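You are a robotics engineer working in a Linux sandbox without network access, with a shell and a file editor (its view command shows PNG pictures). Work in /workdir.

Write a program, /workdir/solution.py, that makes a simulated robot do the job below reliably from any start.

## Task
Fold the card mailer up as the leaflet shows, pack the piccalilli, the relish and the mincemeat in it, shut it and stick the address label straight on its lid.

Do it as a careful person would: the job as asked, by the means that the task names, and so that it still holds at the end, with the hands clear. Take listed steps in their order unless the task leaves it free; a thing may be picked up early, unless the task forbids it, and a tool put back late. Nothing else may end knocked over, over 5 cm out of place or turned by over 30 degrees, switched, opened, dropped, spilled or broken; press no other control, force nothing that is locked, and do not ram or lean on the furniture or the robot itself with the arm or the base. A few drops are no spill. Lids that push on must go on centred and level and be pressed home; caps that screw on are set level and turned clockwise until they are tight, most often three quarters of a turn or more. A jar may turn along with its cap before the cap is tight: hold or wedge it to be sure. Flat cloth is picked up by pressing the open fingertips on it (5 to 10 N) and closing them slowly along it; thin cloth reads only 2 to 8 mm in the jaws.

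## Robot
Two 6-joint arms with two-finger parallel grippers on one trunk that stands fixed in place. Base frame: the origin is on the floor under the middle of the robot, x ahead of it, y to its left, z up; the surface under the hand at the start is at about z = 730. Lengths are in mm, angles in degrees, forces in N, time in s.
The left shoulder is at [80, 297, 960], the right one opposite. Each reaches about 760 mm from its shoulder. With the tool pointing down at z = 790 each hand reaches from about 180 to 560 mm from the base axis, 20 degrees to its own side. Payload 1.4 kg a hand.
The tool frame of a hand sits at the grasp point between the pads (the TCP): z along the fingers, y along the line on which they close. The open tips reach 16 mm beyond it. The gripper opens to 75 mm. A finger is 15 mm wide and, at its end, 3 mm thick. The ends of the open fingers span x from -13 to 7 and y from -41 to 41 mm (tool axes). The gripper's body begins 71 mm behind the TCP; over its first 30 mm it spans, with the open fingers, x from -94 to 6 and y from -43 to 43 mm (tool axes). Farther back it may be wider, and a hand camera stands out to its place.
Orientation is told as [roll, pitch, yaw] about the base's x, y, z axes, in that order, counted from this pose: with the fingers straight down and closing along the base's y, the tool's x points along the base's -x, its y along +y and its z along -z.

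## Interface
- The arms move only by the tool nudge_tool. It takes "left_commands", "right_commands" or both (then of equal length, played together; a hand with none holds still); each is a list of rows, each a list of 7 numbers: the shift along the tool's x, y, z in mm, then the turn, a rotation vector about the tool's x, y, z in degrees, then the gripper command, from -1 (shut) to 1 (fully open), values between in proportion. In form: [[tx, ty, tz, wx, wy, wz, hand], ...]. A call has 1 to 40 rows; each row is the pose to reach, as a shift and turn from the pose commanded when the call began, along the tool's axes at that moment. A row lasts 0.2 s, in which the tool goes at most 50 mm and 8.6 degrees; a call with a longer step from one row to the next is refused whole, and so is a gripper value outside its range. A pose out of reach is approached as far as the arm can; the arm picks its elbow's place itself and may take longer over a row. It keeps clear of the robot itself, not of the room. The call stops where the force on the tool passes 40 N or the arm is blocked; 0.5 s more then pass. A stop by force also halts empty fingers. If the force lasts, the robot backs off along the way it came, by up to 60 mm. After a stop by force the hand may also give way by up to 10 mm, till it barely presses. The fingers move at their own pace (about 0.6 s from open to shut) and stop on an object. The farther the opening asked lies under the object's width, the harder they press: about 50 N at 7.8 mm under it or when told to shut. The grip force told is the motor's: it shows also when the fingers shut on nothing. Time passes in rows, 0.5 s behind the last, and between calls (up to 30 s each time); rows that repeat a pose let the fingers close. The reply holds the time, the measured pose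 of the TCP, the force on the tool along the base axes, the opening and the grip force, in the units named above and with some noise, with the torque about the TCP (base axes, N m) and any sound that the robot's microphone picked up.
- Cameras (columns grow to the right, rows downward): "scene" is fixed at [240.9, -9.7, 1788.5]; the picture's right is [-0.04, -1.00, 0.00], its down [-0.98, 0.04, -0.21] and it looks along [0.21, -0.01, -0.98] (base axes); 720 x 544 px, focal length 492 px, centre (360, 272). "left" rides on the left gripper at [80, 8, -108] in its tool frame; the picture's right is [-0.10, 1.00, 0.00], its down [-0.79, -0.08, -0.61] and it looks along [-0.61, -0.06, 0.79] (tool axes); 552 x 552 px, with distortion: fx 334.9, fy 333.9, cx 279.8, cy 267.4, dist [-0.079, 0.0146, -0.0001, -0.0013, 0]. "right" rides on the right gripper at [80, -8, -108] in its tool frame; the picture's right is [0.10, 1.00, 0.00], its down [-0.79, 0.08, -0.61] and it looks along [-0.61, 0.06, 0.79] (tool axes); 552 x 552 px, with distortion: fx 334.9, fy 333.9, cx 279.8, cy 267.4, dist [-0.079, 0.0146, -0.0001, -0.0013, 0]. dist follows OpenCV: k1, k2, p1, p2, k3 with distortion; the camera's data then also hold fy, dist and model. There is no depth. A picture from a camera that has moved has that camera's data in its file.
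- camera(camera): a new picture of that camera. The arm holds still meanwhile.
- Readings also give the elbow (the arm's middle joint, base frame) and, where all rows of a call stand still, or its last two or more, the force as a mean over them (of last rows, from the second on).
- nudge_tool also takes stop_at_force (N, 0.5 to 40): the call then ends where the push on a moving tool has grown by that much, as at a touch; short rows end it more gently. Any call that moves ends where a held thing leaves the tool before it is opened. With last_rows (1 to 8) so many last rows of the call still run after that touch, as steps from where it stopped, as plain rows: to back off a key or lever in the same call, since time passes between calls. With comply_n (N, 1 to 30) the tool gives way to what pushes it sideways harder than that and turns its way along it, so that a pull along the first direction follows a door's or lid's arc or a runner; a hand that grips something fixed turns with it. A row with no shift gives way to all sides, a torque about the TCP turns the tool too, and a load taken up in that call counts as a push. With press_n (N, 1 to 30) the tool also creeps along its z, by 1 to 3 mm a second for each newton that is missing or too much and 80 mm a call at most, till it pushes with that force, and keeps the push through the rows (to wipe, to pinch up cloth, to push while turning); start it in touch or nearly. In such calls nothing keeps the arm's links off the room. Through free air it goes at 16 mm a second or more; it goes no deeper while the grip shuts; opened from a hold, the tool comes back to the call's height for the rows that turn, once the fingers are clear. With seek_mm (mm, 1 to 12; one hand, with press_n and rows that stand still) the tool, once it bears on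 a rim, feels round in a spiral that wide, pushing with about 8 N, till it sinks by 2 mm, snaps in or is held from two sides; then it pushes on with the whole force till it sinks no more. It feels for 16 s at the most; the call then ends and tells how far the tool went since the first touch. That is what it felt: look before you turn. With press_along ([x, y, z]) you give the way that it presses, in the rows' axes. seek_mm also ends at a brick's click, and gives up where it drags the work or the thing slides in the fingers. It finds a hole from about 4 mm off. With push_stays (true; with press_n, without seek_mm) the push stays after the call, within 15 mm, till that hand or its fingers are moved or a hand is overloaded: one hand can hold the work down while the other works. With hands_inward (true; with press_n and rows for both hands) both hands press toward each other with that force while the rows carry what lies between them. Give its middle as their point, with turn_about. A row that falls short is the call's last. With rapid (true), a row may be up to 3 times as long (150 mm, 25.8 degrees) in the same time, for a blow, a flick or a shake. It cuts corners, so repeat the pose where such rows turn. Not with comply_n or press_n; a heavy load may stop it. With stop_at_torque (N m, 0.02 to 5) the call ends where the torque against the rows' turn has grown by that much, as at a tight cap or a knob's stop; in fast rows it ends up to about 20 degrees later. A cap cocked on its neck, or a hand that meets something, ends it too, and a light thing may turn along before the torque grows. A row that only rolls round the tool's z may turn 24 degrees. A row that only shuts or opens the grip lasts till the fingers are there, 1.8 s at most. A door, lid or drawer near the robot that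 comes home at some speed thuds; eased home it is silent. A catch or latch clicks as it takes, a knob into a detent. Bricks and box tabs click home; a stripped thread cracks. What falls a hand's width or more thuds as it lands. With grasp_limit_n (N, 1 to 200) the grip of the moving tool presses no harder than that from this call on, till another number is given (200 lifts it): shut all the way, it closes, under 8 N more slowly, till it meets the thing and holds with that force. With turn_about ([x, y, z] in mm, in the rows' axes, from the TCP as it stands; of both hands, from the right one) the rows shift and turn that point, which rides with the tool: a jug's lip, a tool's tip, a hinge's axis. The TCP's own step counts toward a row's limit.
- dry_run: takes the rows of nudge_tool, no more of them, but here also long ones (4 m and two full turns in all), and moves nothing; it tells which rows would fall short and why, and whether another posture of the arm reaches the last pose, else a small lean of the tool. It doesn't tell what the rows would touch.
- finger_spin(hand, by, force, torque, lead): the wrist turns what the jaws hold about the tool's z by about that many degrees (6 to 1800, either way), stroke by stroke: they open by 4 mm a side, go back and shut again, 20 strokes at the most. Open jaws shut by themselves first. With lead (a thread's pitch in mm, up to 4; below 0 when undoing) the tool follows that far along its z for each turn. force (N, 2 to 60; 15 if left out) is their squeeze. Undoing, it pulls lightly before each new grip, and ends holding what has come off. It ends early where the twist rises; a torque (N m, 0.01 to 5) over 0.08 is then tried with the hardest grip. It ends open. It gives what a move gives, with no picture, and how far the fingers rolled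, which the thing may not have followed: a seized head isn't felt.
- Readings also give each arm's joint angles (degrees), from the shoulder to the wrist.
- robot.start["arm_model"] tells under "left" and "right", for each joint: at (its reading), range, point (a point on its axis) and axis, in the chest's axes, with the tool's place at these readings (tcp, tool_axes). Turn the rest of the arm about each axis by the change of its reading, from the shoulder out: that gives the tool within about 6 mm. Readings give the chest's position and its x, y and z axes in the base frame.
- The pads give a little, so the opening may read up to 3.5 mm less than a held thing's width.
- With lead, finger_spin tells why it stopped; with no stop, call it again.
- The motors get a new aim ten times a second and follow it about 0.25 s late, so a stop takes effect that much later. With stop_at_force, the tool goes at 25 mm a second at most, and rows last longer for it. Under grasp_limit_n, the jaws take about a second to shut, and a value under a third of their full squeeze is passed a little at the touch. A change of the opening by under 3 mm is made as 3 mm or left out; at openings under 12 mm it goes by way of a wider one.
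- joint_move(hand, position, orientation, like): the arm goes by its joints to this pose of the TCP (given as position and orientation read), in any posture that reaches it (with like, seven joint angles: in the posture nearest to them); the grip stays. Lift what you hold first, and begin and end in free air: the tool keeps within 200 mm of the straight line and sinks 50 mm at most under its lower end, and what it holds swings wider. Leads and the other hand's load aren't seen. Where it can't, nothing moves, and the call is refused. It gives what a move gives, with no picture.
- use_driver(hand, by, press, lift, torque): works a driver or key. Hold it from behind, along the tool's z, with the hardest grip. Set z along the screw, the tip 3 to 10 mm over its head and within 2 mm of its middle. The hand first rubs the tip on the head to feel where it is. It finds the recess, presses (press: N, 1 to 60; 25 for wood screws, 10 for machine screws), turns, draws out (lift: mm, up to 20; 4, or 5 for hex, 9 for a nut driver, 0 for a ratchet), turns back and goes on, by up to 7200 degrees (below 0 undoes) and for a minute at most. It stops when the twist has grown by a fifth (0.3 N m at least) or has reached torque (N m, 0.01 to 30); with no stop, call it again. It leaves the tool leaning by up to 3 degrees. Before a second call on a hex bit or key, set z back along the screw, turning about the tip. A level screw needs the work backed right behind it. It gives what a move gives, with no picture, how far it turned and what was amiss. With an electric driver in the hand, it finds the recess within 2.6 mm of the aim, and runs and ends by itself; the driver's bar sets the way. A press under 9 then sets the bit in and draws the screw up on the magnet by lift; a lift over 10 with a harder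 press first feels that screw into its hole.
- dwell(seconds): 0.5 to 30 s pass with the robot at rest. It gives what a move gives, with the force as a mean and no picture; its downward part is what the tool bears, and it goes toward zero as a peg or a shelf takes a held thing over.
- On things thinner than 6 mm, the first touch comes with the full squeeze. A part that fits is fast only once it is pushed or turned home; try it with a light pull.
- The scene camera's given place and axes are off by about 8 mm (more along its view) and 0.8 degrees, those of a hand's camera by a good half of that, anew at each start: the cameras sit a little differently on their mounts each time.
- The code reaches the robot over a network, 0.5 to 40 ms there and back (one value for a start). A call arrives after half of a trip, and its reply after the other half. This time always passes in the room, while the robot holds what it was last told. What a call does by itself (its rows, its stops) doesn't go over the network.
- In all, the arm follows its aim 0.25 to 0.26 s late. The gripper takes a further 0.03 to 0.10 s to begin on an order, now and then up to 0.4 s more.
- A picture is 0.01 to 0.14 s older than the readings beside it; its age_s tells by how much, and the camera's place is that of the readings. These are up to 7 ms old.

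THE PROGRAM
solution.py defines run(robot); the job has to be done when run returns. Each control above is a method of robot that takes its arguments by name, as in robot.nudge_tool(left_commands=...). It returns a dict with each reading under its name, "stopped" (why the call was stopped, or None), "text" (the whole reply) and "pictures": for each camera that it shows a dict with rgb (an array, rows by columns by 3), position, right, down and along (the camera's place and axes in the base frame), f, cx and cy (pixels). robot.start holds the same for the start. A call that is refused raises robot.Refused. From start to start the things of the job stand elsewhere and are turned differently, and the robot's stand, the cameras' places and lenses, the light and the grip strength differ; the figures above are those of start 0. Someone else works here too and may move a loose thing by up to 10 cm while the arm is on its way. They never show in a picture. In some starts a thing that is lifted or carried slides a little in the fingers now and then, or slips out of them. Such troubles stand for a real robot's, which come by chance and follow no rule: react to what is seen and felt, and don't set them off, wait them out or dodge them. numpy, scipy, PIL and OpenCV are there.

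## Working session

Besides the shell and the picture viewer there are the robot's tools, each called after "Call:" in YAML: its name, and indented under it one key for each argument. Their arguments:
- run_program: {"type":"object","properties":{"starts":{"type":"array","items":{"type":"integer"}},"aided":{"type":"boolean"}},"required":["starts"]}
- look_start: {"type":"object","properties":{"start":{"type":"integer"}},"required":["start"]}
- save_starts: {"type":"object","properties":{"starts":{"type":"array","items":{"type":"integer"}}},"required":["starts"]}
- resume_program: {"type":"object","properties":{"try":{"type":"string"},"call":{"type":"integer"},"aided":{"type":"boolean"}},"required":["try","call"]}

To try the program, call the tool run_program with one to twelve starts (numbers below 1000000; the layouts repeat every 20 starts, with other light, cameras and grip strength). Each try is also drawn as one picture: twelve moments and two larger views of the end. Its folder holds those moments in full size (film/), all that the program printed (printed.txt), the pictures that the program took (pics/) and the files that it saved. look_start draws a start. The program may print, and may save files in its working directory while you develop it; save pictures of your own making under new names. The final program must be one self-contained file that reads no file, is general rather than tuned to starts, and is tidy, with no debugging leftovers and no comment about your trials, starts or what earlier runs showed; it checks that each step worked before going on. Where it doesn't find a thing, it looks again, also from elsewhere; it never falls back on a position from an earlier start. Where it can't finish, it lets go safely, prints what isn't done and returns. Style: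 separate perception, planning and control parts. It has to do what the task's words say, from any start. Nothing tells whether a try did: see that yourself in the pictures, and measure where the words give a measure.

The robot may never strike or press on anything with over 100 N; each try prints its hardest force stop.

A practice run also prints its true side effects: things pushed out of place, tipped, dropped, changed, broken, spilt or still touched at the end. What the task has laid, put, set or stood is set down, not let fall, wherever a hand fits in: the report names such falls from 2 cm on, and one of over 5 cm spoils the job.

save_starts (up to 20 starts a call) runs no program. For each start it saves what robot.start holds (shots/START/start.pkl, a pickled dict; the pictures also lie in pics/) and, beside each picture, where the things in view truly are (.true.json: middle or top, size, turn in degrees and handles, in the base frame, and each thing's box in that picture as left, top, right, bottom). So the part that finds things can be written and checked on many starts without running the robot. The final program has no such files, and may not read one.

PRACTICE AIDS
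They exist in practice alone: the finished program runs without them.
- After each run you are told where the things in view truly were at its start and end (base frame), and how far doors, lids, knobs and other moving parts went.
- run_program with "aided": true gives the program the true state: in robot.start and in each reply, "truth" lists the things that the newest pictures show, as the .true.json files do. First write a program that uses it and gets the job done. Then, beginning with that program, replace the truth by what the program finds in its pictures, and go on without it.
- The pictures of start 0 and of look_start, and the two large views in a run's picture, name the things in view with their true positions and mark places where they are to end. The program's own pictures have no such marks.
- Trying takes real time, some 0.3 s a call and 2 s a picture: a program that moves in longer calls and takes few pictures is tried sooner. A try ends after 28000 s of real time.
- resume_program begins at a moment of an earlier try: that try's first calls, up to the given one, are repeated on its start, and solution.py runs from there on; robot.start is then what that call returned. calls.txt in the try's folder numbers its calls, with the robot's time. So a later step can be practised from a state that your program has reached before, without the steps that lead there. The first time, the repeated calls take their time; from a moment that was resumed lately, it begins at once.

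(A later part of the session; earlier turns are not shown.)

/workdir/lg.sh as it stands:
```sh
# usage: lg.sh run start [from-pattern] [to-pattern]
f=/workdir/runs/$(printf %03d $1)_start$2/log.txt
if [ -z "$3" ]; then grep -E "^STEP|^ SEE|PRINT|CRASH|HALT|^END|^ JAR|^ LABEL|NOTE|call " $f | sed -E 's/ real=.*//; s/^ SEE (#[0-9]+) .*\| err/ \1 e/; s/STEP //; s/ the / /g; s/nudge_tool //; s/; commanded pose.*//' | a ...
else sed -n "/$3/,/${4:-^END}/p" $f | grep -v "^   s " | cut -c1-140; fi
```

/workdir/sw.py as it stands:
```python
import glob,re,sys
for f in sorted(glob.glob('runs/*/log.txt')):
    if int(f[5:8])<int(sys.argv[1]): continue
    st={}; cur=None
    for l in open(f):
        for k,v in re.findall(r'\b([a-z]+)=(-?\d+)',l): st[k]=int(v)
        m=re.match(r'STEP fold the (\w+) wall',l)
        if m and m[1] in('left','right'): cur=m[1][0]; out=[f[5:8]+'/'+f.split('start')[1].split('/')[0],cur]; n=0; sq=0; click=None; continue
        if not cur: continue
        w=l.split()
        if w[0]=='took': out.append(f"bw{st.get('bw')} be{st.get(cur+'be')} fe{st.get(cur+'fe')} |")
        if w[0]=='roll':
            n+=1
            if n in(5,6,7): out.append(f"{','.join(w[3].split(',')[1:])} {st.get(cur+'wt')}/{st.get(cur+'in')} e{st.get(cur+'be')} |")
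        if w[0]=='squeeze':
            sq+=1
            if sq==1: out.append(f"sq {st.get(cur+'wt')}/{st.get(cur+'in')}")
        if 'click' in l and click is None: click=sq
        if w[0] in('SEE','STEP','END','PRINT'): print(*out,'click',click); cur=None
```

Call:
run_program:
  starts: [60,61,64,65,69,70,72,74,76,77,78,79]
  aided: true

```text
start 60: the program ran to its end; ended at 1283 s after 561 calls; force stops 0; side effects: none; picture: runs/088_start60/film.png
truly, at the start (base frame, mm): card mailer middle [388.0, 18.0, 740.0], turned -90.0 degrees; piccalilli middle [343.0, 281.0, 758.0], turned -60.0 degrees; card mailer inside top [392.0, 18.0, 742.0], turned -90.0 degrees; relish middle [478.0, 359.0, 758.0], turned -90.0 degrees; mincemeat middle [662.0, 334.0, 755.0], turned 23.0 degrees; address label middle [506.0, -316.0, 814.0], turned -90.0 degrees; card mailer left inner wall middle [387.0, 195.0, 740.0], turned to -0.0 degrees (shut 90.0, open 0.0); card mailer left wall top middle [387.0, 166.0, 740.0], turned to -0.0 degrees (shut 90.0, open 0.0); card mailer left outer wall middle [388.0, 136.0, 740.0], turned to 0.0 degrees (shut 90.0, open 0.0); card mailer left front ear middle [311.0, 127.0, 740.0], turned to -0.0 degrees (shut 90.0, open 0.0); card mailer left back ear middle [464.0, 128.0, 740.0], turned to 0.0 degrees (shut 90.0, open 0.0); card mailer left lid wing middle [543.0, 118.0, 740.0], turned to 0.0 degrees (shut 90.0, open 0.0); label feeder middle [558.0, -316.0, 776.0], turned -90.0 degrees; card mailer right inner wall middle [389.0, -158.0, 740.0], turned to -0.0 degrees (shut 90.0, open 0.0); card mailer front wall middle [311.0, 18.0, 740.0], turned to 0.0 degrees (shut 90.0, open 0.0); card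 mailer back wall middle [466.0, 19.0, 740.0], turned to -0.0 degrees (shut 90.0, open 0.0)
truly, at the end (base frame, mm): address label middle [392.0, 15.0, 793.0], turned -90.0 degrees; label feeder middle [559.0, -316.0, 776.0], turned -89.0 degrees; card mailer left wall top middle [386.0, 125.0, 793.0], turned to 91.2 degrees (shut 90.0, open 0.0); card mailer left outer wall middle [386.0, 128.0, 767.0], turned to 89.5 degrees (shut 90.0, open 0.0); card mailer left inner wall middle [386.0, 121.0, 768.0], turned to 88.0 degrees (shut 90.0, open 0.0); card mailer left lid wing middle [387.0, 116.0, 772.0], turned to 89.9 degrees (shut 90.0, open 0.0)
truly, parts that move: card mailer left inner wall turns from 90 (shut) to 0 (open) degrees: -0 at the start, -0 to 110.1 on the way, 88 at the end; card mailer left wall top turns from 90 (shut) to 0 (open) degrees: -0 at the start, -0.2 to 99.1 on the way, 91.2 at the end; card mailer left outer wall turns from 90 (shut) to 0 (open) degrees: 0 at the start, -0.5 to 90.5 on the way, 89.5 at the end; card mailer left front ear turns from 90 (shut) to 0 (open) degrees: -0 at the start, -1.2 to 156.8 on the way, 89.4 at the end; card mailer left back ear turns from 90 (shut) to 0 (open) degrees: 0 at the start, -21.5 to 154.8 on the way, 89.4 at the end; card mailer left lid wing turns from 90 (shut) to 0 (open) degrees: 0 at the start, -0.9 to 155.8 on the way, 89.9 at the end; card mailer right inner wall turns from 90 (shut) to 0 (open) degrees: -0 at the start, -0 to 109 on the way, 98.6 at the end; card mailer front wall turns from 90 (shut) to 0 (open) degrees: 0 at the start, 0 to 134.9 on the way, 89.3 at the end

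start 61: the program ran to its end; ended at 1447 s after 618 calls; force stops 0; side effects: none; picture: runs/088_start61/film.png
truly, at the start (base frame, mm): card mailer middle [290.0, -125.0, 740.0], turned -90.0 degrees; piccalilli middle [212.0, 118.0, 758.0], turned -69.0 degrees; card mailer inside top [294.0, -125.0, 742.0], turned -90.0 degrees; relish middle [216.0, 194.0, 758.0], turned 151.0 degrees; mincemeat middle [531.0, 205.0, 758.0], turned 2.0 degrees; address label middle [408.0, -460.0, 814.0], turned -90.0 degrees; card mailer left inner wall middle [289.0, 51.0, 740.0], turned to -0.0 degrees (shut 90.0, open 0.0); card mailer left wall top middle [290.0, 22.0, 740.0], turned to -0.0 degrees (shut 90.0, open 0.0); card mailer left outer wall middle [290.0, -8.0, 740.0], turned to 0.0 degrees (shut 90.0, open 0.0); card mailer left back ear middle [366.0, -15.0, 740.0], turned to 0.0 degrees (shut 90.0, open 0.0); card mailer back wall middle [368.0, -125.0, 740.0], turned to -0.0 degrees (shut 90.0, open 0.0); parcel project board middle [357.0, -125.0, 734.0], turned -90.0 degrees; card mailer front wall middle [213.0, -126.0, 740.0], turned to 0.0 degrees (shut 90.0, open 0.0); card mailer right outer wall middle [291.0, -243.0, 740.0], turned to 0.0 degrees (shut 90.0, open 0.0); card mailer left front ear middle [213.0, -16.0, 740.0], turned to -0.0 degrees (shut 90.0, open 0.0); card mailer right back ear middle [367.0, -235.0, 740.0], turned to 0.0 degrees (shut 90.0, open 0.0)
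truly, at the end (base frame, mm): address label middle [387.0, 26.0, 793.0], turned -91.0 degrees; label feeder middle [460.0, -460.0, 776.0], turned -89.0 degrees; card mailer left wall top middle [388.0, 127.0, 793.0], turned to 90.6 degrees (shut 90.0, open 0.0); card mailer left outer wall middle [389.0, 131.0, 767.0], turned to 89.5 degrees (shut 90.0, open 0.0); card mailer left lid wing middle [389.0, 119.0, 772.0], turned to 89.8 degrees (shut 90.0, open 0.0)
truly, parts that move: card mailer left inner wall turns from 90 (shut) to 0 (open) degrees: -0 at the start, -0 to 109.4 on the way, 88.6 at the end; card mailer left wall top turns from 90 (shut) to 0 (open) degrees: -0 at the start, -0.2 to 99.1 on the way, 90.6 at the end; card mailer left outer wall turns from 90 (shut) to 0 (open) degrees: 0 at the start, -0.3 to 90.5 on the way, 89.5 at the end; card mailer left back ear turns from 90 (shut) to 0 (open) degrees: 0 at the start, -18.9 to 149.7 on the way, 89.4 at the end; card mailer back wall turns from 90 (shut) to 0 (open) degrees: -0 at the start, -0 to 144.4 on the way, 91.1 at the end; card mailer front wall turns from 90 (shut) to 0 (open) degrees: 0 at the start, 0 to 135.8 on the way, 89.3 at the end; card mailer right outer wall turns from 90 (shut) to 0 (open) degrees: 0 at the start, 0 to 90.5 on the way, 89.5 at the end; card mailer left front ear turns from 90 (shut) to 0 (open) degrees: -0 at the start, -2.8 to 164.7 on the way, 89.5 at the end

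start 64: the program ran to its end; ended at 1379 s after 592 calls; force stops 0; side effects: none; picture: runs/088_start64/film.png
truly, at the start (base frame, mm): card mailer middle [308.0, -75.0, 740.0], turned -90.0 degrees; piccalilli middle [305.0, 192.0, 758.0], turned 137.0 degrees; card mailer inside top [312.0, -75.0, 742.0], turned -90.0 degrees; relish middle [237.0, 204.0, 758.0], turned -174.0 degrees; mincemeat middle [543.0, 290.0, 758.0], turned -180.0 degrees; address label middle [424.0, -410.0, 814.0], turned -90.0 degrees; card mailer back wall middle [387.0, -75.0, 740.0], turned to -0.0 degrees (shut 90.0, open 0.0); parcel project board middle [375.0, -75.0, 734.0], turned -90.0 degrees; card mailer right outer wall middle [308.0, -193.0, 740.0], turned to 0.0 degrees (shut 90.0, open 0.0); card mailer front wall middle [231.0, -75.0, 740.0], turned to 0.0 degrees (shut 90.0, open 0.0); card mailer left inner wall middle [309.0, 101.0, 740.0], turned to -0.0 degrees (shut 90.0, open 0.0); card mailer right back ear middle [385.0, -185.0, 740.0], turned to 0.0 degrees (shut 90.0, open 0.0); card mailer right front ear middle [232.0, -185.0, 740.0], turned to -0.0 degrees (shut 90.0, open 0.0); card mailer right wall top middle [308.0, -223.0, 740.0], turned to -0.0 degrees (shut 90.0, open 0.0); card mailer left wall top middle [309.0, 72.0, 740.0], turned to -0.0 degrees (shut 90.0, open 0.0); card mailer left outer wall middle [308.0, 42.0, 740.0], turned to 0.0 degrees (shut 90.0, open 0.0)
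truly, at the end (base frame, mm): address label middle [392.0, 25.0, 793.0], turned -89.0 degrees; label feeder middle [476.0, -410.0, 776.0], turned -90.0 degrees; card mailer left wall top middle [385.0, 133.0, 793.0], turned to 91.7 degrees (shut 90.0, open 0.0); card mailer left outer wall middle [385.0, 137.0, 767.0], turned to 89.5 degrees (shut 90.0, open 0.0); card mailer left inner wall middle [385.0, 130.0, 768.0], turned to 87.5 degrees (shut 90.0, open 0.0); card mailer left lid wing middle [385.0, 124.0, 772.0], turned to 92.9 degrees (shut 90.0, open 0.0)
truly, parts that move: card mailer back wall turns from 90 (shut) to 0 (open) degrees: -0 at the start, -0 to 143.7 on the way, 91.2 at the end; card mailer right outer wall turns from 90 (shut) to 0 (open) degrees: 0 at the start, 0 to 90.5 on the way, 89.6 at the end; card mailer front wall turns from 90 (shut) to 0 (open) degrees: 0 at the start, 0 to 135.8 on the way, 89.3 at the end; card mailer left inner wall turns from 90 (shut) to 0 (open) degrees: -0 at the start, -0 to 109.5 on the way, 87.5 at the end; card mailer right back ear turns from 90 (shut) to 0 (open) degrees: 0 at the start, -17.2 to 151.6 on the way, 89.5 at the end; card mailer right front ear turns from 90 (shut) to 0 (open) degrees: -0 at the start, -2.7 to 154.6 on the way, 89.4 at the end; card mailer right wall top turns from 90 (shut) to 0 (open) degrees: -0 at the start, -0 to 90.1 on the way, 79.5 at the end; card mailer left wall top turns from 90 (shut) to 0 (open) degrees: -0 at the start, -0.2 to 99.3 on the way, 91.7 at the end
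Could not pack the relish: the relish is no longer where it was.

start 65: the program ran to its end; ended at 1333 s after 566 calls; force stops 0; side effects: none; picture: runs/088_start65/film.png
truly, at the start (base frame, mm): card mailer middle [295.0, -37.0, 740.0], turned -91.0 degrees; piccalilli middle [271.0, 256.0, 758.0], turned -127.0 degrees; card mailer inside top [299.0, -37.0, 742.0], turned -91.0 degrees; relish middle [266.0, 326.0, 758.0], turned -175.0 degrees; mincemeat middle [476.0, 251.0, 758.0], turned -76.0 degrees; address label middle [407.0, -373.0, 814.0], turned -91.0 degrees; card mailer left inner wall middle [297.0, 139.0, 740.0], turned to -0.0 degrees (shut 90.0, open 0.0); card mailer left wall top middle [297.0, 110.0, 740.0], turned to -0.0 degrees (shut 90.0, open 0.0); card mailer left outer wall middle [296.0, 81.0, 740.0], turned to 0.0 degrees (shut 90.0, open 0.0); card mailer left back ear middle [373.0, 72.0, 740.0], turned to 0.0 degrees (shut 90.0, open 0.0); card mailer front wall middle [217.0, -36.0, 740.0], turned to 0.0 degrees (shut 90.0, open 0.0); card mailer right front ear middle [217.0, -146.0, 740.0], turned to -0.0 degrees (shut 90.0, open 0.0); card mailer right outer wall middle [293.0, -154.0, 740.0], turned to 0.0 degrees (shut 90.0, open 0.0); card mailer left front ear middle [220.0, 74.0, 740.0], turned to -0.0 degrees (shut 90.0, open 0.0); card mailer back wall middle [373.0, -38.0, 740.0], turned to -0.0 degrees (shut 90.0, open 0.0); parcel project board middle [362.0, -38.0, 734.0], turned -91.0 degrees
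truly, at the end (base frame, mm): address label middle [391.0, 23.0, 793.0], turned -91.0 degrees; label feeder middle [459.0, -374.0, 776.0], turned -91.0 degrees; card mailer left wall top middle [391.0, 123.0, 793.0], turned to 91.1 degrees (shut 90.0, open 0.0); card mailer left outer wall middle [391.0, 126.0, 767.0], turned to 89.5 degrees (shut 90.0, open 0.0); card mailer left inner wall middle [391.0, 119.0, 768.0], turned to 88.1 degrees (shut 90.0, open 0.0); card mailer left lid wing middle [392.0, 114.0, 772.0], turned to 90.8 degrees (shut 90.0, open 0.0)
truly, parts that move: card mailer left inner wall turns from 90 (shut) to 0 (open) degrees: -0 at the start, -0 to 108.1 on the way, 88.1 at the end; card mailer left wall top turns from 90 (shut) to 0 (open) degrees: -0 at the start, -0.2 to 99.4 on the way, 91.1 at the end; card mailer left outer wall turns from 90 (shut) to 0 (open) degrees: 0 at the start, 0 to 90.5 on the way, 89.5 at the end; card mailer left back ear turns from 90 (shut) to 0 (open) degrees: 0 at the start, -6.8 to 154.5 on the way, 89.4 at the end; card mailer front wall turns from 90 (shut) to 0 (open) degrees: 0 at the start, -0.1 to 136.4 on the way, 89.3 at the end; card mailer right front ear turns from 90 (shut) to 0 (open) degrees: -0 at the start, -3.8 to 155.5 on the way, 89.4 at the end; card mailer right outer wall turns from 90 (shut) to 0 (open) degrees: 0 at the start, 0 to 90.5 on the way, 89.5 at the end; card mailer left front ear turns from 90 (shut) to 0 (open) degrees: -0 at the start, -3.8 to 168.8 on the way, 89.7 at the end
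Could not pack the piccalilli: the piccalilli is no longer where it was.

start 69: the program ran to its end; ended at 1287 s after 561 calls; force stops 0; side effects: none; picture: runs/088_start69/film.png
truly, at the start (base frame, mm): card mailer middle [339.0, -49.0, 740.0], turned -90.0 degrees; piccalilli middle [281.0, 294.0, 758.0], turned -174.0 degrees; card mailer inside top [343.0, -49.0, 742.0], turned -90.0 degrees; relish middle [242.0, 190.0, 758.0], turned -71.0 degrees; mincemeat middle [562.0, 323.0, 758.0], turned -87.0 degrees; address label middle [456.0, -383.0, 814.0], turned -90.0 degrees; card mailer right outer wall middle [339.0, -166.0, 740.0], turned to 0.0 degrees (shut 90.0, open 0.0); card mailer front wall middle [261.0, -49.0, 740.0], turned to 0.0 degrees (shut 90.0, open 0.0); card mailer right front ear middle [262.0, -159.0, 740.0], turned to -0.0 degrees (shut 90.0, open 0.0); card mailer right wall top middle [339.0, -196.0, 740.0], turned to -0.0 degrees (shut 90.0, open 0.0); card mailer back wall middle [417.0, -48.0, 740.0], turned to -0.0 degrees (shut 90.0, open 0.0); card mailer right back ear middle [416.0, -158.0, 740.0], turned to 0.0 degrees (shut 90.0, open 0.0); parcel project board middle [406.0, -48.0, 734.0], turned -90.0 degrees; card mailer right inner wall middle [339.0, -225.0, 740.0], turned to -0.0 degrees (shut 90.0, open 0.0); card mailer left front ear middle [262.0, 61.0, 740.0], turned to -0.0 degrees (shut 90.0, open 0.0); card mailer left outer wall middle [338.0, 69.0, 740.0], turned to 0.0 degrees (shut 90.0, open 0.0)
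truly, at the end (base frame, mm): address label middle [392.0, 28.0, 793.0], turned -89.0 degrees; label feeder middle [508.0, -384.0, 776.0], turned -89.0 degrees; card mailer left wall top middle [390.0, 129.0, 793.0], turned to 90.9 degrees (shut 90.0, open 0.0); card mailer left outer wall middle [390.0, 132.0, 767.0], turned to 89.5 degrees (shut 90.0, open 0.0); card mailer left lid wing middle [390.0, 121.0, 772.0], turned to 88.8 degrees (shut 90.0, open 0.0)
truly, parts that move: card mailer right outer wall turns from 90 (shut) to 0 (open) degrees: 0 at the start, 0 to 90.7 on the way, 89.5 at the end; card mailer front wall turns from 90 (shut) to 0 (open) degrees: 0 at the start, 0 to 136.6 on the way, 89.3 at the end; card mailer right front ear turns from 90 (shut) to 0 (open) degrees: -0 at the start, -4.1 to 163.7 on the way, 89.4 at the end; card mailer right wall top turns from 90 (shut) to 0 (open) degrees: -0 at the start, -0 to 93.7 on the way, 81.9 at the end; card mailer back wall turns from 90 (shut) to 0 (open) degrees: -0 at the start, -0 to 144.8 on the way, 91.2 at the end; card mailer right back ear turns from 90 (shut) to 0 (open) degrees: 0 at the start, -19.8 to 165.9 on the way, 89.5 at the end; card mailer right inner wall turns from 90 (shut) to 0 (open) degrees: -0 at the start, -0 to 108.5 on the way, 97.2 at the end; card mailer left front ear turns from 90 (shut) to 0 (open) degrees: -0 at the start, -4.1 to 157.1 on the way, 89.4 at the end

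start 70: the program ran to its end; ended at 1323 s after 580 calls; force stops 0; side effects: none; picture: runs/088_start70/film.png
truly, at the start (base frame, mm): card mailer middle [391.0, -155.0, 740.0], turned -91.0 degrees; piccalilli middle [318.0, 29.0, 758.0], turned -95.0 degrees; card mailer inside top [395.0, -155.0, 742.0], turned -91.0 degrees; relish middle [359.0, 141.0, 758.0], turned 171.0 degrees; mincemeat middle [625.0, 185.0, 758.0], turned -104.0 degrees; address label middle [499.0, -492.0, 814.0], turned -91.0 degrees; card mailer left front ear middle [316.0, -44.0, 740.0], turned to -0.0 degrees (shut 90.0, open 0.0); card mailer front wall middle [313.0, -153.0, 740.0], turned to 0.0 degrees (shut 90.0, open 0.0); card mailer left inner wall middle [395.0, 21.0, 740.0], turned to -0.0 degrees (shut 90.0, open 0.0); card mailer left wall top middle [394.0, -8.0, 740.0], turned to -0.0 degrees (shut 90.0, open 0.0); card mailer left outer wall middle [393.0, -37.0, 740.0], turned to 0.0 degrees (shut 90.0, open 0.0); card mailer right front ear middle [312.0, -263.0, 740.0], turned to -0.0 degrees (shut 90.0, open 0.0); card mailer right outer wall middle [388.0, -272.0, 740.0], turned to 0.0 degrees (shut 90.0, open 0.0); card mailer right wall top middle [387.0, -302.0, 740.0], turned to -0.0 degrees (shut 90.0, open 0.0); card mailer left back ear middle [470.0, -47.0, 740.0], turned to 0.0 degrees (shut 90.0, open 0.0); parcel project board middle [458.0, -156.0, 734.0], turned -91.0 degrees
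truly, at the end (base frame, mm): address label middle [388.0, 28.0, 793.0], turned -89.0 degrees; label feeder middle [551.0, -494.0, 776.0], turned -91.0 degrees; card mailer left wall top middle [385.0, 132.0, 793.0], turned to 91.2 degrees (shut 90.0, open 0.0); card mailer left outer wall middle [385.0, 135.0, 767.0], turned to 89.5 degrees (shut 90.0, open 0.0); card mailer left lid wing middle [386.0, 124.0, 772.0], turned to 89.5 degrees (shut 90.0, open 0.0)
truly, parts that move: card mailer left front ear turns from 90 (shut) to 0 (open) degrees: -0 at the start, -2.7 to 165.8 on the way, 89.6 at the end; card mailer front wall turns from 90 (shut) to 0 (open) degrees: 0 at the start, 0 to 135.8 on the way, 89.3 at the end; card mailer left inner wall turns from 90 (shut) to 0 (open) degrees: -0 at the start, -0 to 108.2 on the way, 88 at the end; card mailer left wall top turns from 90 (shut) to 0 (open) degrees: -0 at the start, -0.3 to 99.3 on the way, 91.2 at the end; card mailer left outer wall turns from 90 (shut) to 0 (open) degrees: 0 at the start, 0 to 90.5 on the way, 89.5 at the end; card mailer right front ear turns from 90 (shut) to 0 (open) degrees: -0 at the start, -2.7 to 156 on the way, 89.4 at the end; card mailer right outer wall turns from 90 (shut) to 0 (open) degrees: 0 at the start, 0 to 90.5 on the way, 89.5 at the end; card mailer right wall top turns from 90 (shut) to 0 (open) degrees: -0 at the start, -0 to 94.3 on the way, 85 at the end
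Could not move the piccalilli aside: the piccalilli is no longer where it was.

start 72: the program ran to its end; ended at 1240 s after 501 calls; force stops 0; side effects: none; picture: runs/088_start72/film.png
truly, at the start (base frame, mm): card mailer middle [445.0, -100.0, 740.0], turned -90.0 degrees; piccalilli middle [369.0, 154.0, 758.0], turned 127.0 degrees; card mailer inside top [449.0, -100.0, 742.0], turned -90.0 degrees; relish middle [446.0, 166.0, 758.0], turned -111.0 degrees; mincemeat middle [722.0, 193.0, 755.0], turned -115.0 degrees; address label middle [561.0, -435.0, 814.0], turned -90.0 degrees; card mailer front wall middle [367.0, -100.0, 740.0], turned to 0.0 degrees (shut 90.0, open 0.0); card mailer right front ear middle [368.0, -210.0, 740.0], turned to -0.0 degrees (shut 90.0, open 0.0); card mailer left front ear middle [368.0, 10.0, 740.0], turned to -0.0 degrees (shut 90.0, open 0.0); card mailer right outer wall middle [445.0, -218.0, 740.0], turned to 0.0 degrees (shut 90.0, open 0.0); card mailer right wall top middle [445.0, -247.0, 740.0], turned to -0.0 degrees (shut 90.0, open 0.0); card mailer right inner wall middle [445.0, -276.0, 740.0], turned to -0.0 degrees (shut 90.0, open 0.0); card mailer left outer wall middle [445.0, 17.0, 740.0], turned to 0.0 degrees (shut 90.0, open 0.0); parcel project board middle [512.0, -100.0, 734.0], turned -90.0 degrees; card mailer back wall middle [523.0, -100.0, 740.0], turned to -0.0 degrees (shut 90.0, open 0.0); card mailer right back ear middle [522.0, -210.0, 740.0], turned to 0.0 degrees (shut 90.0, open 0.0)
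truly, at the end (base frame, mm): card mailer middle [380.0, -2.0, 740.0], turned -90.0 degrees; piccalilli middle [515.0, 241.0, 758.0], turned 128.0 degrees; card mailer inside top [384.0, -2.0, 742.0], turned -90.0 degrees; relish middle [422.0, 260.0, 758.0], turned -111.0 degrees; mincemeat middle [723.0, 193.0, 755.0], turned -115.0 degrees; address label middle [561.0, -435.0, 814.0], turned -90.0 degrees; card mailer right lid wing middle [441.0, -101.0, 844.0], turned to -0.7 degrees (shut 90.0, open 0.0); card mailer tuck flap middle [443.0, -2.0, 916.0], turned to 1.1 degrees (shut 90.0, open 0.0); card mailer left lid wing middle [440.0, 96.0, 844.0], turned to -0.2 degrees (shut 90.0, open 0.0); card mailer right inner wall middle [380.0, -102.0, 798.0], turned to 68.9 degrees (shut 90.0, open 0.0); card mailer right wall top middle [380.0, -126.0, 786.0], turned to 38.7 degrees (shut 90.0, open 0.0); card mailer lid middle [440.0, -2.0, 843.0], turned to 3.8 degrees (shut 90.0, open 0.0); card mailer right front ear middle [347.0, -90.0, 769.0], turned to 89.4 degrees (shut 90.0, open 0.0); card mailer right outer wall middle [380.0, -110.0, 761.0], turned to 51.5 degrees (shut 90.0, open 0.0); card mailer right back ear middle [413.0, -93.0, 768.0], turned to 81.1 degrees (shut 90.0, open 0.0); card mailer left front ear middle [346.0, 84.0, 769.0], turned to 92.3 degrees (shut 90.0, open 0.0)
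truly, parts that move: card mailer front wall turns from 90 (shut) to 0 (open) degrees: 0 at the start, 0 to 136.2 on the way, 81.1 at the end; card mailer right front ear turns from 90 (shut) to 0 (open) degrees: -0 at the start, -3.3 to 171.6 on the way, 89.4 at the end; card mailer left front ear turns from 90 (shut) to 0 (open) degrees: -0 at the start, -3.3 to 164.9 on the way, 92.3 at the end; card mailer right outer wall turns from 90 (shut) to 0 (open) degrees: 0 at the start, -0.5 to 90.5 on the way, 51.5 at the end; card mailer right wall top turns from 90 (shut) to 0 (open) degrees: -0 at the start, -0 to 76.3 on the way, 38.7 at the end; card mailer right inner wall turns from 90 (shut) to 0 (open) degrees: -0 at the start, -0 to 115.7 on the way, 68.9 at the end; card mailer left outer wall turns from 90 (shut) to 0 (open) degrees: 0 at the start, -0.3 to 4.7 on the way, 0.6 at the end; card mailer back wall turns from 90 (shut) to 0 (open) degrees: -0 at the start, -0 to 144.8 on the way, 83.3 at the end
Could not raise the front edge: the right hand cannot reach [385. -64. 787.].

start 74: the program ran to its end; ended at 1610 s after 711 calls; force stops 0; side effects: none; picture: runs/088_start74/film.png
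truly, at the start (base frame, mm): card mailer middle [351.0, -105.0, 740.0], turned -89.0 degrees; piccalilli middle [290.0, 232.0, 758.0], turned 161.0 degrees; card mailer inside top [355.0, -105.0, 742.0], turned -89.0 degrees; relish middle [437.0, 340.0, 755.0], turned -14.0 degrees; mincemeat middle [599.0, 225.0, 758.0], turned -38.0 degrees; address label middle [473.0, -438.0, 814.0], turned -89.0 degrees; card mailer front wall middle [274.0, -106.0, 740.0], turned to 0.0 degrees (shut 90.0, open 0.0); card mailer left inner wall middle [349.0, 72.0, 740.0], turned to -0.0 degrees (shut 90.0, open 0.0); card mailer left wall top middle [349.0, 43.0, 740.0], turned to -0.0 degrees (shut 90.0, open 0.0); card mailer left outer wall middle [350.0, 13.0, 740.0], turned to 0.0 degrees (shut 90.0, open 0.0); card mailer right front ear middle [276.0, -216.0, 740.0], turned to -0.0 degrees (shut 90.0, open 0.0); card mailer left front ear middle [273.0, 4.0, 740.0], turned to -0.0 degrees (shut 90.0, open 0.0); card mailer right outer wall middle [353.0, -222.0, 740.0], turned to 0.0 degrees (shut 90.0, open 0.0); card mailer back wall middle [430.0, -103.0, 740.0], turned to -0.0 degrees (shut 90.0, open 0.0); parcel project board middle [418.0, -104.0, 734.0], turned -89.0 degrees; card mailer right wall top middle [354.0, -252.0, 740.0], turned to -0.0 degrees (shut 90.0, open 0.0)
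truly, at the end (base frame, mm): address label middle [389.0, 30.0, 793.0], turned -87.0 degrees; label feeder middle [525.0, -438.0, 776.0], turned -88.0 degrees; card mailer left wall top middle [380.0, 138.0, 794.0], turned to 89.8 degrees (shut 90.0, open 0.0); card mailer left outer wall middle [380.0, 141.0, 767.0], turned to 89.5 degrees (shut 90.0, open 0.0); card mailer left inner wall middle [380.0, 134.0, 768.0], turned to 89.4 degrees (shut 90.0, open 0.0); card mailer left lid wing middle [381.0, 129.0, 772.0], turned to 91.0 degrees (shut 90.0, open 0.0)
truly, parts that move: card mailer front wall turns from 90 (shut) to 0 (open) degrees: 0 at the start, 0 to 136.6 on the way, 89.3 at the end; card mailer left inner wall turns from 90 (shut) to 0 (open) degrees: -0 at the start, -0 to 109.1 on the way, 89.4 at the end; card mailer left wall top turns from 90 (shut) to 0 (open) degrees: -0 at the start, -0.3 to 99.3 on the way, 89.8 at the end; card mailer left outer wall turns from 90 (shut) to 0 (open) degrees: 0 at the start, -0.2 to 90.5 on the way, 89.5 at the end; card mailer right front ear turns from 90 (shut) to 0 (open) degrees: -0 at the start, -4.1 to 159.6 on the way, 89.4 at the end; card mailer left front ear turns from 90 (shut) to 0 (open) degrees: -0 at the start, -4.1 to 153.4 on the way, 89.4 at the end; card mailer right outer wall turns from 90 (shut) to 0 (open) degrees: 0 at the start, 0 to 90.6 on the way, 89.5 at the end; card mailer back wall turns from 90 (shut) to 0 (open) degrees: -0 at the start, -0 to 143.9 on the way, 91.1 at the end
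Could not pack the relish: the relish is no longer where it was.
Could not pack the relish: the left hand cannot reach [435. 159. 905.].

start 76: the program ran to its end; ended at 268 s after 117 calls; force stops 0; side effects: none; picture: runs/088_start76/film.png
truly, at the start (base frame, mm): card mailer middle [285.0, -53.0, 740.0], turned -90.0 degrees; piccalilli middle [245.0, 297.0, 758.0], turned 142.0 degrees; card mailer inside top [289.0, -53.0, 742.0], turned -90.0 degrees; relish middle [209.0, 186.0, 758.0], turned 102.0 degrees; mincemeat middle [515.0, 282.0, 758.0], turned 1.0 degrees; address label middle [399.0, -389.0, 814.0], turned -90.0 degrees; card mailer back wall middle [364.0, -54.0, 740.0], turned to -0.0 degrees (shut 90.0, open 0.0); card mailer right back ear middle [361.0, -164.0, 740.0], turned to 0.0 degrees (shut 90.0, open 0.0); card mailer right outer wall middle [285.0, -171.0, 740.0], turned to 0.0 degrees (shut 90.0, open 0.0); parcel project board middle [352.0, -54.0, 734.0], turned -90.0 degrees; card mailer right wall top middle [284.0, -201.0, 740.0], turned to -0.0 degrees (shut 90.0, open 0.0); card mailer front wall middle [208.0, -53.0, 740.0], turned to 0.0 degrees (shut 90.0, open 0.0); card mailer right lid wing middle [440.0, -153.0, 740.0], turned to 0.0 degrees (shut 90.0, open 0.0); card mailer lid middle [440.0, -54.0, 740.0], turned to -0.0 degrees (shut 90.0, open 0.0); card mailer right front ear middle [208.0, -163.0, 740.0], turned to -0.0 degrees (shut 90.0, open 0.0); card mailer right inner wall middle [284.0, -230.0, 740.0], turned to -0.0 degrees (shut 90.0, open 0.0)
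truly, at the end (base frame, mm): card mailer middle [331.0, -51.0, 741.0], turned -90.0 degrees; piccalilli middle [245.0, 297.0, 758.0], turned 142.0 degrees; card mailer inside top [335.0, -51.0, 742.0], turned -90.0 degrees; relish middle [344.0, 335.0, 758.0], turned 102.0 degrees; mincemeat middle [515.0, 282.0, 758.0], turned 1.0 degrees; address label middle [399.0, -389.0, 814.0], turned -90.0 degrees; card mailer left wall top middle [331.0, 97.0, 741.0], turned to 0.0 degrees (shut 90.0, open 0.0); card mailer left inner wall middle [331.0, 126.0, 741.0], turned to 0.0 degrees (shut 90.0, open 0.0); card mailer right wall top middle [331.0, -198.0, 741.0], turned to 0.0 degrees (shut 90.0, open 0.0); card mailer right inner wall middle [331.0, -227.0, 741.0], turned to 0.0 degrees (shut 90.0, open 0.0); card mailer left outer wall middle [331.0, 67.0, 741.0], turned to 0.0 degrees (shut 90.0, open 0.0); card mailer right outer wall middle [331.0, -168.0, 741.0], turned to 0.0 degrees (shut 90.0, open 0.0); card mailer left back ear middle [408.0, 59.0, 741.0], turned to 0.0 degrees (shut 90.0, open 0.0); card mailer right back ear middle [408.0, -160.0, 741.0], turned to 0.0 degrees (shut 90.0, open 0.0); card mailer left front ear middle [254.0, 59.0, 741.0], turned to 0.1 degrees (shut 90.0, open 0.0); card mailer right front ear middle [254.0, -160.0, 741.0], turned to 0.1 degrees (shut 90.0, open 0.0)
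truly, parts that move: card mailer back wall turns from 90 (shut) to 0 (open) degrees: -0 at the start, -0 to -0 on the way, 0 at the end; card mailer right back ear turns from 90 (shut) to 0 (open) degrees: 0 at the start, 0 to 0 on the way, 0 at the end; card mailer right outer wall turns from 90 (shut) to 0 (open) degrees: 0 at the start, 0 to 0 on the way, 0 at the end; card mailer right wall top turns from 90 (shut) to 0 (open) degrees: -0 at the start, -0 to -0 on the way, 0 at the end; card mailer front wall turns from 90 (shut) to 0 (open) degrees: 0 at the start, 0 to 0 on the way, -0 at the end; card mailer right lid wing turns from 90 (shut) to 0 (open) degrees: 0 at the start, 0 to 0 on the way, 0 at the end; card mailer lid turns from 90 (shut) to 0 (open) degrees: -0 at the start, -0 to -0 on the way, -0 at the end; card mailer right front ear turns from 90 (shut) to 0 (open) degrees: -0 at the start, -0 to 0.1 on the way, 0.1 at the end

start 77: the program ran to its end; ended at 1379 s after 605 calls; force stops 0; side effects: none; picture: runs/088_start77/film.png
truly, at the start (base frame, mm): card mailer middle [386.0, 6.0, 740.0], turned -89.0 degrees; piccalilli middle [308.0, 261.0, 758.0], turned -16.0 degrees; card mailer inside top [390.0, 6.0, 742.0], turned -89.0 degrees; relish middle [486.0, 203.0, 758.0], turned 110.0 degrees; mincemeat middle [657.0, 335.0, 755.0], turned -104.0 degrees; address label middle [507.0, -327.0, 814.0], turned -89.0 degrees; card mailer left inner wall middle [383.0, 182.0, 740.0], turned to -0.0 degrees (shut 90.0, open 0.0); card mailer left wall top middle [384.0, 153.0, 740.0], turned to -0.0 degrees (shut 90.0, open 0.0); card mailer left front ear middle [308.0, 115.0, 740.0], turned to -0.0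 degrees (shut 90.0, open 0.0); card mailer left outer wall middle [384.0, 124.0, 740.0], turned to 0.0 degrees (shut 90.0, open 0.0); card mailer left back ear middle [461.0, 117.0, 740.0], turned to 0.0 degrees (shut 90.0, open 0.0); label feeder middle [559.0, -326.0, 776.0], turned -89.0 degrees; card mailer front wall middle [308.0, 5.0, 740.0], turned to 0.0 degrees (shut 90.0, open 0.0); card mailer left lid wing middle [539.0, 107.0, 740.0], turned to 0.0 degrees (shut 90.0, open 0.0); card mailer back wall middle [464.0, 7.0, 740.0], turned to -0.0 degrees (shut 90.0, open 0.0); parcel project board middle [453.0, 7.0, 734.0], turned -89.0 degrees
truly, at the end (base frame, mm): address label middle [389.0, 27.0, 793.0], turned -86.0 degrees; label feeder middle [560.0, -326.0, 776.0], turned -89.0 degrees; card mailer left wall top middle [385.0, 136.0, 793.0], turned to 93.3 degrees (shut 90.0, open 0.0); card mailer left outer wall middle [385.0, 139.0, 767.0], turned to 89.5 degrees (shut 90.0, open 0.0); card mailer left inner wall middle [385.0, 132.0, 767.0], turned to 85.9 degrees (shut 90.0, open 0.0); card mailer left lid wing middle [386.0, 127.0, 772.0], turned to 90.2 degrees (shut 90.0, open 0.0)
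truly, parts that move: card mailer left inner wall turns from 90 (shut) to 0 (open) degrees: -0 at the start, -0 to 108.3 on the way, 85.9 at the end; card mailer left wall top turns from 90 (shut) to 0 (open) degrees: -0 at the start, -0.2 to 99.4 on the way, 93.3 at the end; card mailer left front ear turns from 90 (shut) to 0 (open) degrees: -0 at the start, -2.1 to 165.9 on the way, 89.7 at the end; card mailer left outer wall turns from 90 (shut) to 0 (open) degrees: 0 at the start, -0.4 to 90.5 on the way, 89.5 at the end; card mailer left back ear turns from 90 (shut) to 0 (open) degrees: 0 at the start, -18.5 to 150.9 on the way, 89.4 at the end; card mailer front wall turns from 90 (shut) to 0 (open) degrees: 0 at the start, 0 to 135.4 on the way, 89.3 at the end; card mailer left lid wing turns from 90 (shut) to 0 (open) degrees: 0 at the start, 0 to 154.9 on the way, 90.2 at the end; card mailer back wall turns from 90 (shut) to 0 (open) degrees: -0 at the start, -0 to 144.2 on the way, 91.1 at the end
Could not pack the mincemeat: the mincemeat is no longer where it was.

start 78: the program ran to its end; ended at 1281 s after 533 calls; force stops 1, the hardest at 40 N; side effects: none; picture: runs/088_start78/film.png
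truly, at the start (base frame, mm): card mailer middle [342.0, -103.0, 740.0], turned -91.0 degrees; piccalilli middle [247.0, 82.0, 758.0], turned -139.0 degrees; card mailer inside top [346.0, -103.0, 742.0], turned -91.0 degrees; relish middle [355.0, 170.0, 758.0], turned 42.0 degrees; mincemeat middle [577.0, 227.0, 758.0], turned 164.0 degrees; address label middle [454.0, -439.0, 814.0], turned -91.0 degrees; card mailer right outer wall middle [341.0, -220.0, 740.0], turned to 0.0 degrees (shut 90.0, open 0.0); card mailer left inner wall middle [344.0, 74.0, 740.0], turned to -0.0 degrees (shut 90.0, open 0.0); card mailer right wall top middle [340.0, -250.0, 740.0], turned to -0.0 degrees (shut 90.0, open 0.0); card mailer left wall top middle [344.0, 45.0, 740.0], turned to -0.0 degrees (shut 90.0, open 0.0); card mailer right front ear middle [264.0, -212.0, 740.0], turned to -0.0 degrees (shut 90.0, open 0.0); card mailer right inner wall middle [340.0, -279.0, 740.0], turned to -0.0 degrees (shut 90.0, open 0.0); card mailer right back ear middle [417.0, -213.0, 740.0], turned to 0.0 degrees (shut 90.0, open 0.0); card mailer left outer wall middle [343.0, 15.0, 740.0], turned to 0.0 degrees (shut 90.0, open 0.0); card mailer left front ear middle [266.0, 8.0, 740.0], turned to -0.0 degrees (shut 90.0, open 0.0); card mailer front wall middle [264.0, -102.0, 740.0], turned to 0.0 degrees (shut 90.0, open 0.0)
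truly, at the end (base frame, mm): card mailer middle [350.0, -9.0, 740.0], turned -90.0 degrees; piccalilli middle [480.0, 197.0, 758.0], turned 161.0 degrees; card mailer inside top [354.0, -9.0, 742.0], turned -90.0 degrees; relish middle [503.0, 281.0, 758.0], turned 43.0 degrees; mincemeat middle [577.0, 227.0, 758.0], turned 164.0 degrees; address label middle [454.0, -439.0, 814.0], turned -91.0 degrees; card mailer tuck flap middle [423.0, -10.0, 915.0], turned to -0.0 degrees (shut 90.0, open 0.0); card mailer right lid wing middle [415.0, -109.0, 843.0], turned to -0.8 degrees (shut 90.0, open 0.0); card mailer left lid wing middle [416.0, 89.0, 843.0], turned to -0.2 degrees (shut 90.0, open 0.0); card mailer right inner wall middle [349.0, -110.0, 798.0], turned to 71.1 degrees (shut 90.0, open 0.0); card mailer right wall top middle [349.0, -134.0, 785.0], turned to 37.0 degrees (shut 90.0, open 0.0); card mailer lid middle [415.0, -10.0, 843.0], turned to 2.2 degrees (shut 90.0, open 0.0); card mailer right front ear middle [318.0, -97.0, 767.0], turned to 89.5 degrees (shut 90.0, open 0.0); card mailer right back ear middle [383.0, -101.0, 769.0], turned to 79.4 degrees (shut 90.0, open 0.0); card mailer right outer wall middle [349.0, -117.0, 761.0], turned to 51.0 degrees (shut 90.0, open 0.0); card mailer left front ear middle [320.0, 78.0, 767.0], turned to 89.6 degrees (shut 90.0, open 0.0)
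truly, parts that move: card mailer right outer wall turns from 90 (shut) to 0 (open) degrees: 0 at the start, 0 to 90.5 on the way, 51 at the end; card mailer left inner wall turns from 90 (shut) to 0 (open) degrees: -0 at the start, -0 to 1.1 on the way, 1 at the end; card mailer right wall top turns from 90 (shut) to 0 (open) degrees: -0 at the start, -0 to 69 on the way, 37 at the end; card mailer left wall top turns from 90 (shut) to 0 (open) degrees: -0 at the start, -0.3 to 1.4 on the way, 1 at the end; card mailer right front ear turns from 90 (shut) to 0 (open) degrees: -0 at the start, -20.1 to 158 on the way, 89.5 at the end; card mailer right inner wall turns from 90 (shut) to 0 (open) degrees: -0 at the start, -0 to 119.5 on the way, 71.1 at the end; card mailer right back ear turns from 90 (shut) to 0 (open) degrees: 0 at the start, -19.7 to 138.4 on the way, 79.4 at the end; card mailer left outer wall turns from 90 (shut) to 0 (open) degrees: 0 at the start, 0 to 5 on the way, 0.3 at the end
Could not move the relish aside: the relish is no longer where it was.

start 79: the program ran to its end; ended at 1243 s after 562 calls; force stops 0; side effects: none; picture: runs/088_start79/film.png
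truly, at the start (base frame, mm): card mailer middle [349.0, -146.0, 740.0], turned -91.0 degrees; piccalilli middle [315.0, 107.0, 758.0], turned -44.0 degrees; card mailer inside top [353.0, -146.0, 742.0], turned -91.0 degrees; relish middle [324.0, 216.0, 758.0], turned 76.0 degrees; mincemeat middle [626.0, 152.0, 756.0], turned 11.0 degrees; address label middle [461.0, -482.0, 814.0], turned -91.0 degrees; card mailer right outer wall middle [347.0, -264.0, 740.0], turned to 0.0 degrees (shut 90.0, open 0.0); card mailer right front ear middle [271.0, -255.0, 740.0], turned to -0.0 degrees (shut 90.0, open 0.0); card mailer front wall middle [271.0, -145.0, 740.0], turned to 0.0 degrees (shut 90.0, open 0.0); card mailer right wall top middle [347.0, -293.0, 740.0], turned to -0.0 degrees (shut 90.0, open 0.0); card mailer right back ear middle [424.0, -257.0, 740.0], turned to 0.0 degrees (shut 90.0, open 0.0); card mailer back wall middle [427.0, -147.0, 740.0], turned to -0.0 degrees (shut 90.0, open 0.0); parcel project board middle [416.0, -147.0, 734.0], turned -91.0 degrees; card mailer right inner wall middle [347.0, -322.0, 740.0], turned to -0.0 degrees (shut 90.0, open 0.0); card mailer left inner wall middle [351.0, 30.0, 740.0], turned to -0.0 degrees (shut 90.0, open 0.0); card mailer right lid wing middle [503.0, -247.0, 740.0], turned to 0.0 degrees (shut 90.0, open 0.0)
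truly, at the end (base frame, mm): card mailer middle [395.0, 32.0, 740.0], turned -93.0 degrees; mincemeat middle [393.0, 78.0, 761.0], turned -70.0 degrees; address label middle [461.0, -482.0, 814.0], turned -91.0 degrees; card mailer left lid wing middle [397.0, 111.0, 807.0], turned to 89.3 degrees (shut 90.0, open 0.0); card mailer right lid wing middle [390.0, -48.0, 807.0], turned to 90.3 degrees (shut 90.0, open 0.0); card mailer tuck flap middle [342.0, 34.0, 849.0], turned to 42.5 degrees (shut 90.0, open 0.0); card mailer right wall top middle [391.0, -56.0, 794.0], turned to 80.7 degrees (shut 90.0, open 0.0); card mailer left wall top middle [399.0, 119.0, 793.0], turned to 91.0 degrees (shut 90.0, open 0.0); card mailer lid middle [405.0, 31.0, 823.0], turned to 53.1 degrees (shut 90.0, open 0.0); card mailer right inner wall middle [391.0, -52.0, 769.0], turned to 98.4 degrees (shut 90.0, open 0.0); card mailer right outer wall middle [391.0, -59.0, 767.0], turned to 89.6 degrees (shut 90.0, open 0.0); card mailer left outer wall middle [399.0, 123.0, 767.0], turned to 89.5 degrees (shut 90.0, open 0.0); card mailer front wall middle [344.0, 34.0, 767.0], turned to 90.6 degrees (shut 90.0, open 0.0); card mailer back wall middle [446.0, 29.0, 767.0], turned to 91.3 degrees (shut 90.0, open 0.0); parcel project board middle [416.0, -147.0, 734.0], turned -91.0 degrees; mailer leaflet middle [789.0, -35.0, 863.0], turned -98.0 degrees
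truly, parts that move: card mailer right outer wall turns from 90 (shut) to 0 (open) degrees: 0 at the start, 0 to 90.5 on the way, 89.6 at the end; card mailer right front ear turns from 90 (shut) to 0 (open) degrees: -0 at the start, -4.4 to 161.1 on the way, 89.5 at the end; card mailer front wall turns from 90 (shut) to 0 (open) degrees: 0 at the start, 0 to 136.7 on the way, 90.6 at the end; card mailer right wall top turns from 90 (shut) to 0 (open) degrees: -0 at the start, -0 to 87.8 on the way, 80.7 at the end; card mailer right back ear turns from 90 (shut) to 0 (open) degrees: 0 at the start, -14.9 to 149.3 on the way, 89.5 at the end; card mailer back wall turns from 90 (shut) to 0 (open) degrees: -0 at the start, -0 to 143.2 on the way, 91.3 at the end; card mailer right inner wall turns from 90 (shut) to 0 (open) degrees: -0 at the start, -0 to 108.6 on the way, 98.4 at the end; card mailer left inner wall turns from 90 (shut) to 0 (open) degrees: -0 at the start, -0 to 110.6 on the way, 88.2 at the end
Could not fold the tuck flap: there is no room for both hands at the mailer.
Could not fold the tuck flap: there is no room for both hands at the mailer.
Could not fold the tuck flap: there is no room for both hands at the mailer.
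```

```bash
cd /workdir; python sw.py 88; for s in 76 72 78; do echo; echo == $s; sh lg.sh 88 $s | grep -v "^ JAR" | head -40; done
```

```text
088/60 r bw84 be88 fe71 | -98,23 36/12 e90 | -92,11 81/12 e90 | -85,12 89/23 e90 | sq 71/109 click 1
088/60 l bw88 be89 fe73 | 103,22 39/13 e90 | 94,12 80/12 e90 | 92,12 99/12 e90 | sq 70/110 click 1
088/61 r bw83 be92 fe73 | -104,23 36/13 e92 | -99,13 81/12 e91 | -92,13 88/24 e91 | sq 70/110 click 1
088/61 l bw88 be86 fe95 | 101,21 40/14 e86 | 92,11 80/12 e86 | 91,9 99/15 e86 | sq 71/109 click 1
088/64 r bw82 be88 fe72 | -104,21 40/13 e90 | -95,13 78/14 e90 | -92,11 86/29 e90 | sq 70/110 click 1
088/64 l bw88 be89 fe74 | 100,24 37/13 e90 | 92,12 79/12 e90 | 91,9 99/15 e90 | sq 71/110 click 1
088/65 r bw83 be92 fe82 | -101,22 39/13 e92 | -92,11 82/12 e92 | -89,11 89/26 e92 | sq 71/110 click 1
088/65 l bw88 be89 fe78 | 101,23 39/13 e90 | 94,12 79/12 e90 | 93,8 99/15 e90 | sq 72/108 click 1
088/69 r bw84 be95 fe95 | -101,24 36/13 e95 | -94,11 84/12 e95 | -90,11 90/25 e97 | sq 72/108 click 1
088/69 l bw88 be90 fe85 | 101,25 36/13 e90 | 93,13 79/12 e90 | 90,10 99/13 e90 | sq 71/109 click 3
088/70 r bw84 be88 fe68 | -103,21 38/12 e90 | -96,11 84/12 e90 | -90,11 92/22 e90 | sq 72/108 click 1
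088/70 l bw88 be89 fe76 | 104,21 44/12 e90 | 96,11 82/12 e90 | 94,10 99/14 e90 | sq 72/108 click 1
088/72 r bw83 be76 fe76 | -102,14 44/12 e90 | -91,6 60/43 e92 | -90,1 76/52 e89 | sq 69/111 click None
088/72 r bw83 be82 fe90 | -97,22 41/87 e88 | -104,0 56/99 e89 | -93,-1 58/103 e89 | sq 66/114 click None
088/72 r bw82 be82 fe89 | -96,21 38/90 e88 | -104,-1 57/101 e89 | -94,-1 59/105 e89 | sq 65/115 click None
088/72 r bw83 be82 fe90 | -90,24 31/90 e111 | -102,-1 56/104 e89 | -93,-1 58/105 e89 | sq 66/114 click None
088/74 r bw83 be90 fe92 | -98,22 39/13 e91 | -90,11 82/14 e90 | -86,11 88/28 e90 | sq 71/109 click 2
088/74 l bw88 be86 fe88 | 103,20 40/13 e90 | 95,10 83/12 e90 | 90,11 99/13 e90 | sq 71/109 click 1
088/77 r bw82 be87 fe74 | -102,21 38/13 e90 | -96,12 79/13 e90 | -90,12 86/28 e90 | sq 70/110 click 1
088/77 l bw88 be87 fe77 | 103,23 38/13 e90 | 95,12 81/12 e90 | 92,9 99/15 e90 | sq 72/108 click 1
088/78 r bw84 be76 fe91 | -93,21 41/13 e90 | -82,12 60/36 e91 | -82,9 63/58 e90 | sq 69/111 click None
088/78 r bw84 be83 fe90 | -95,18 40/93 e88 | -98,4 49/102 e89 | -90,5 53/108 e89 | sq 61/119 click None
088/78 r bw83 be82 fe89 | -95,19 37/95 e88 | -102,4 50/105 e89 | -92,2 52/110 e89 | sq 61/119 click None
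088/78 r bw83 be82 fe90 | -95,17 41/92 e88 | -101,3 50/104 e89 | -92,3 52/108 e89 | sq 60/120 click None
088/79 r bw82 be86 fe74 | -103,20 40/13 e90 | -93,12 73/21 e90 | -91,10 80/37 e90 | sq 72/108 click 3
088/79 l bw88 be85 fe74 | 105,23 36/13 e90 | 98,11 80/12 e90 | 95,12 99/10 e90 | sq 70/111 click 1

== 76

 NOTE blank [np.float32(0.32046333), np.float32(0.5116899)]
   call 52 right hand out of reach, approached as far as arm can: row 27 (row 27: arm would meet robot's body; short by 4.0 mm and 6.0 degrees)
 NOTE agreeing [np.int64(14), np.int64(12)]
 LABEL True err -3,2,1,-1 0
move relish aside #73 t=172
push blank #88 t=197 #96 e -1,0,0 
push blank #96 t=219 #103 e -1,1,0 
push blank #103 t=235 #110 e -1,0,0 
push blank #110 t=251 #117 e -1,1,0 
push blank #117 t=268
HALT
END #117 t=268

== 72

 NOTE blank [np.float32(0.72538966)]
 NOTE agreeing [np.int64(14), np.int64(13)]
 LABEL True err -3,2,1,0 0
move piccalilli aside #72 t=180
move relish aside #88 t=205
raise front edge #103 t=226
PRINT Could not raise front edge: right hand cannot reach [385. -64. 787.]. #119 e 1,-1,0 
raise lid #119 t=260 #133 e 1,1,0 
fold front wall #133 t=299 #153 e 2,-1,0 
draw blank #153 t=349 #166 e 2,-1,0 
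draw blank #166 t=384 #179 e 0,-2,0 
fold back wall #179 t=416 #205 e 0,-1,0 
fold right ears #205 t=516 #228 e 1,-1,0 
fold right ears #228 t=579 #243 e 0,0,0 
fold right ears #243 t=625 #258 e 0,-1,0 
fold left ears #258 t=667 #281 e 1,-2,0 lfe~88 rwt~-4
right back wall #281 t=728 #297 e 1,0,0 
fold right wall #297 t=784 #339 e 0,-1,0 rfe~72 rbe~74 rwt~53 rin~54
right back wall #339 t=866 #354 e 1,0,0 rfe~71 rbe~74 rwt~52 rin~54
fold right wall #354 t=918 #393 e 0,-1,0 rfe~70 rbe~73 rwt~52 rin~55
right back wall #393 t=992 #408 e 1,0,0 rfe~72 rbe~73 rwt~51 rin~56
fold right wall #408 t=1041 #447 e 0,-1,0 rfe~71 rbe~70 rwt~52 rin~55
right back wall #447 t=1116 #462 e 0,0,0 rfe~70 rbe~71 rwt~52 rin~55
fold right wall #462 t=1166 #501 e 0,-1,0 rbe~86 rwt~52 rin~56
right back wall #501 t=1240
HALT
END #501 t=1240

== 78

 NOTE blank [np.float32(0.61669403)]
 NOTE agreeing [np.int64(8), np.int64(13)]
 NOTE blank [np.float32(0.6130025)]
 NOTE agreeing [np.int64(13), np.int64(14)]
 LABEL True err -1,1,2,0 0
move piccalilli aside #132 t=315
move relish aside #148 t=341
PRINT Could not move relish aside: relish is no longer where it was. #161 e -1,0,0 
move relish aside #161 t=360
raise front edge #178 t=387 #193 e 0,0,0 
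raise lid #193 t=420 #207 e 1,0,0 
fold front wall #207 t=466 #227 e 2,0,0 
draw blank #227 t=516 #240 e 1,0,0 
fold back wall #240 t=551 #266 e 1,-1,0 
fold right ears #266 t=651
   call 281 stopped in row 3 (right hand): force on tool passed its limit at 40 N (the readings are from after stop) #293 e 1,0,0 
fold left ears #293 t=719 #316 e 0,-1,1 
right back wall #316 t=782 #331 e 1,0,0 
fold right wall #331 t=830 #372 e 0,0,0 rbe~89 rwt~49 rin~58
right back wall #372 t=915 #386 e 1,0,0 rwt~49 rin~59
fold right wall #386 t=960 #425 e 1,0,1 rbe~85 rwt~51 rin~56
right back wall #425 t=1034 #440 e 0,-1,0 rwt~49 rin~58
fold right wall #440 t=1085 #479 e 1,-1,0 rfe~94 rwt~51 rin~57
right back wall #479 t=1157 #494 e 0,0,0 rwt~50 rin~58
fold right wall #494 t=1208 #533 e 1,0,0 tf~4 rfe~94 rwt~52 rin~55
right back wall #533 t=1281
HALT
END #533 t=1281
```

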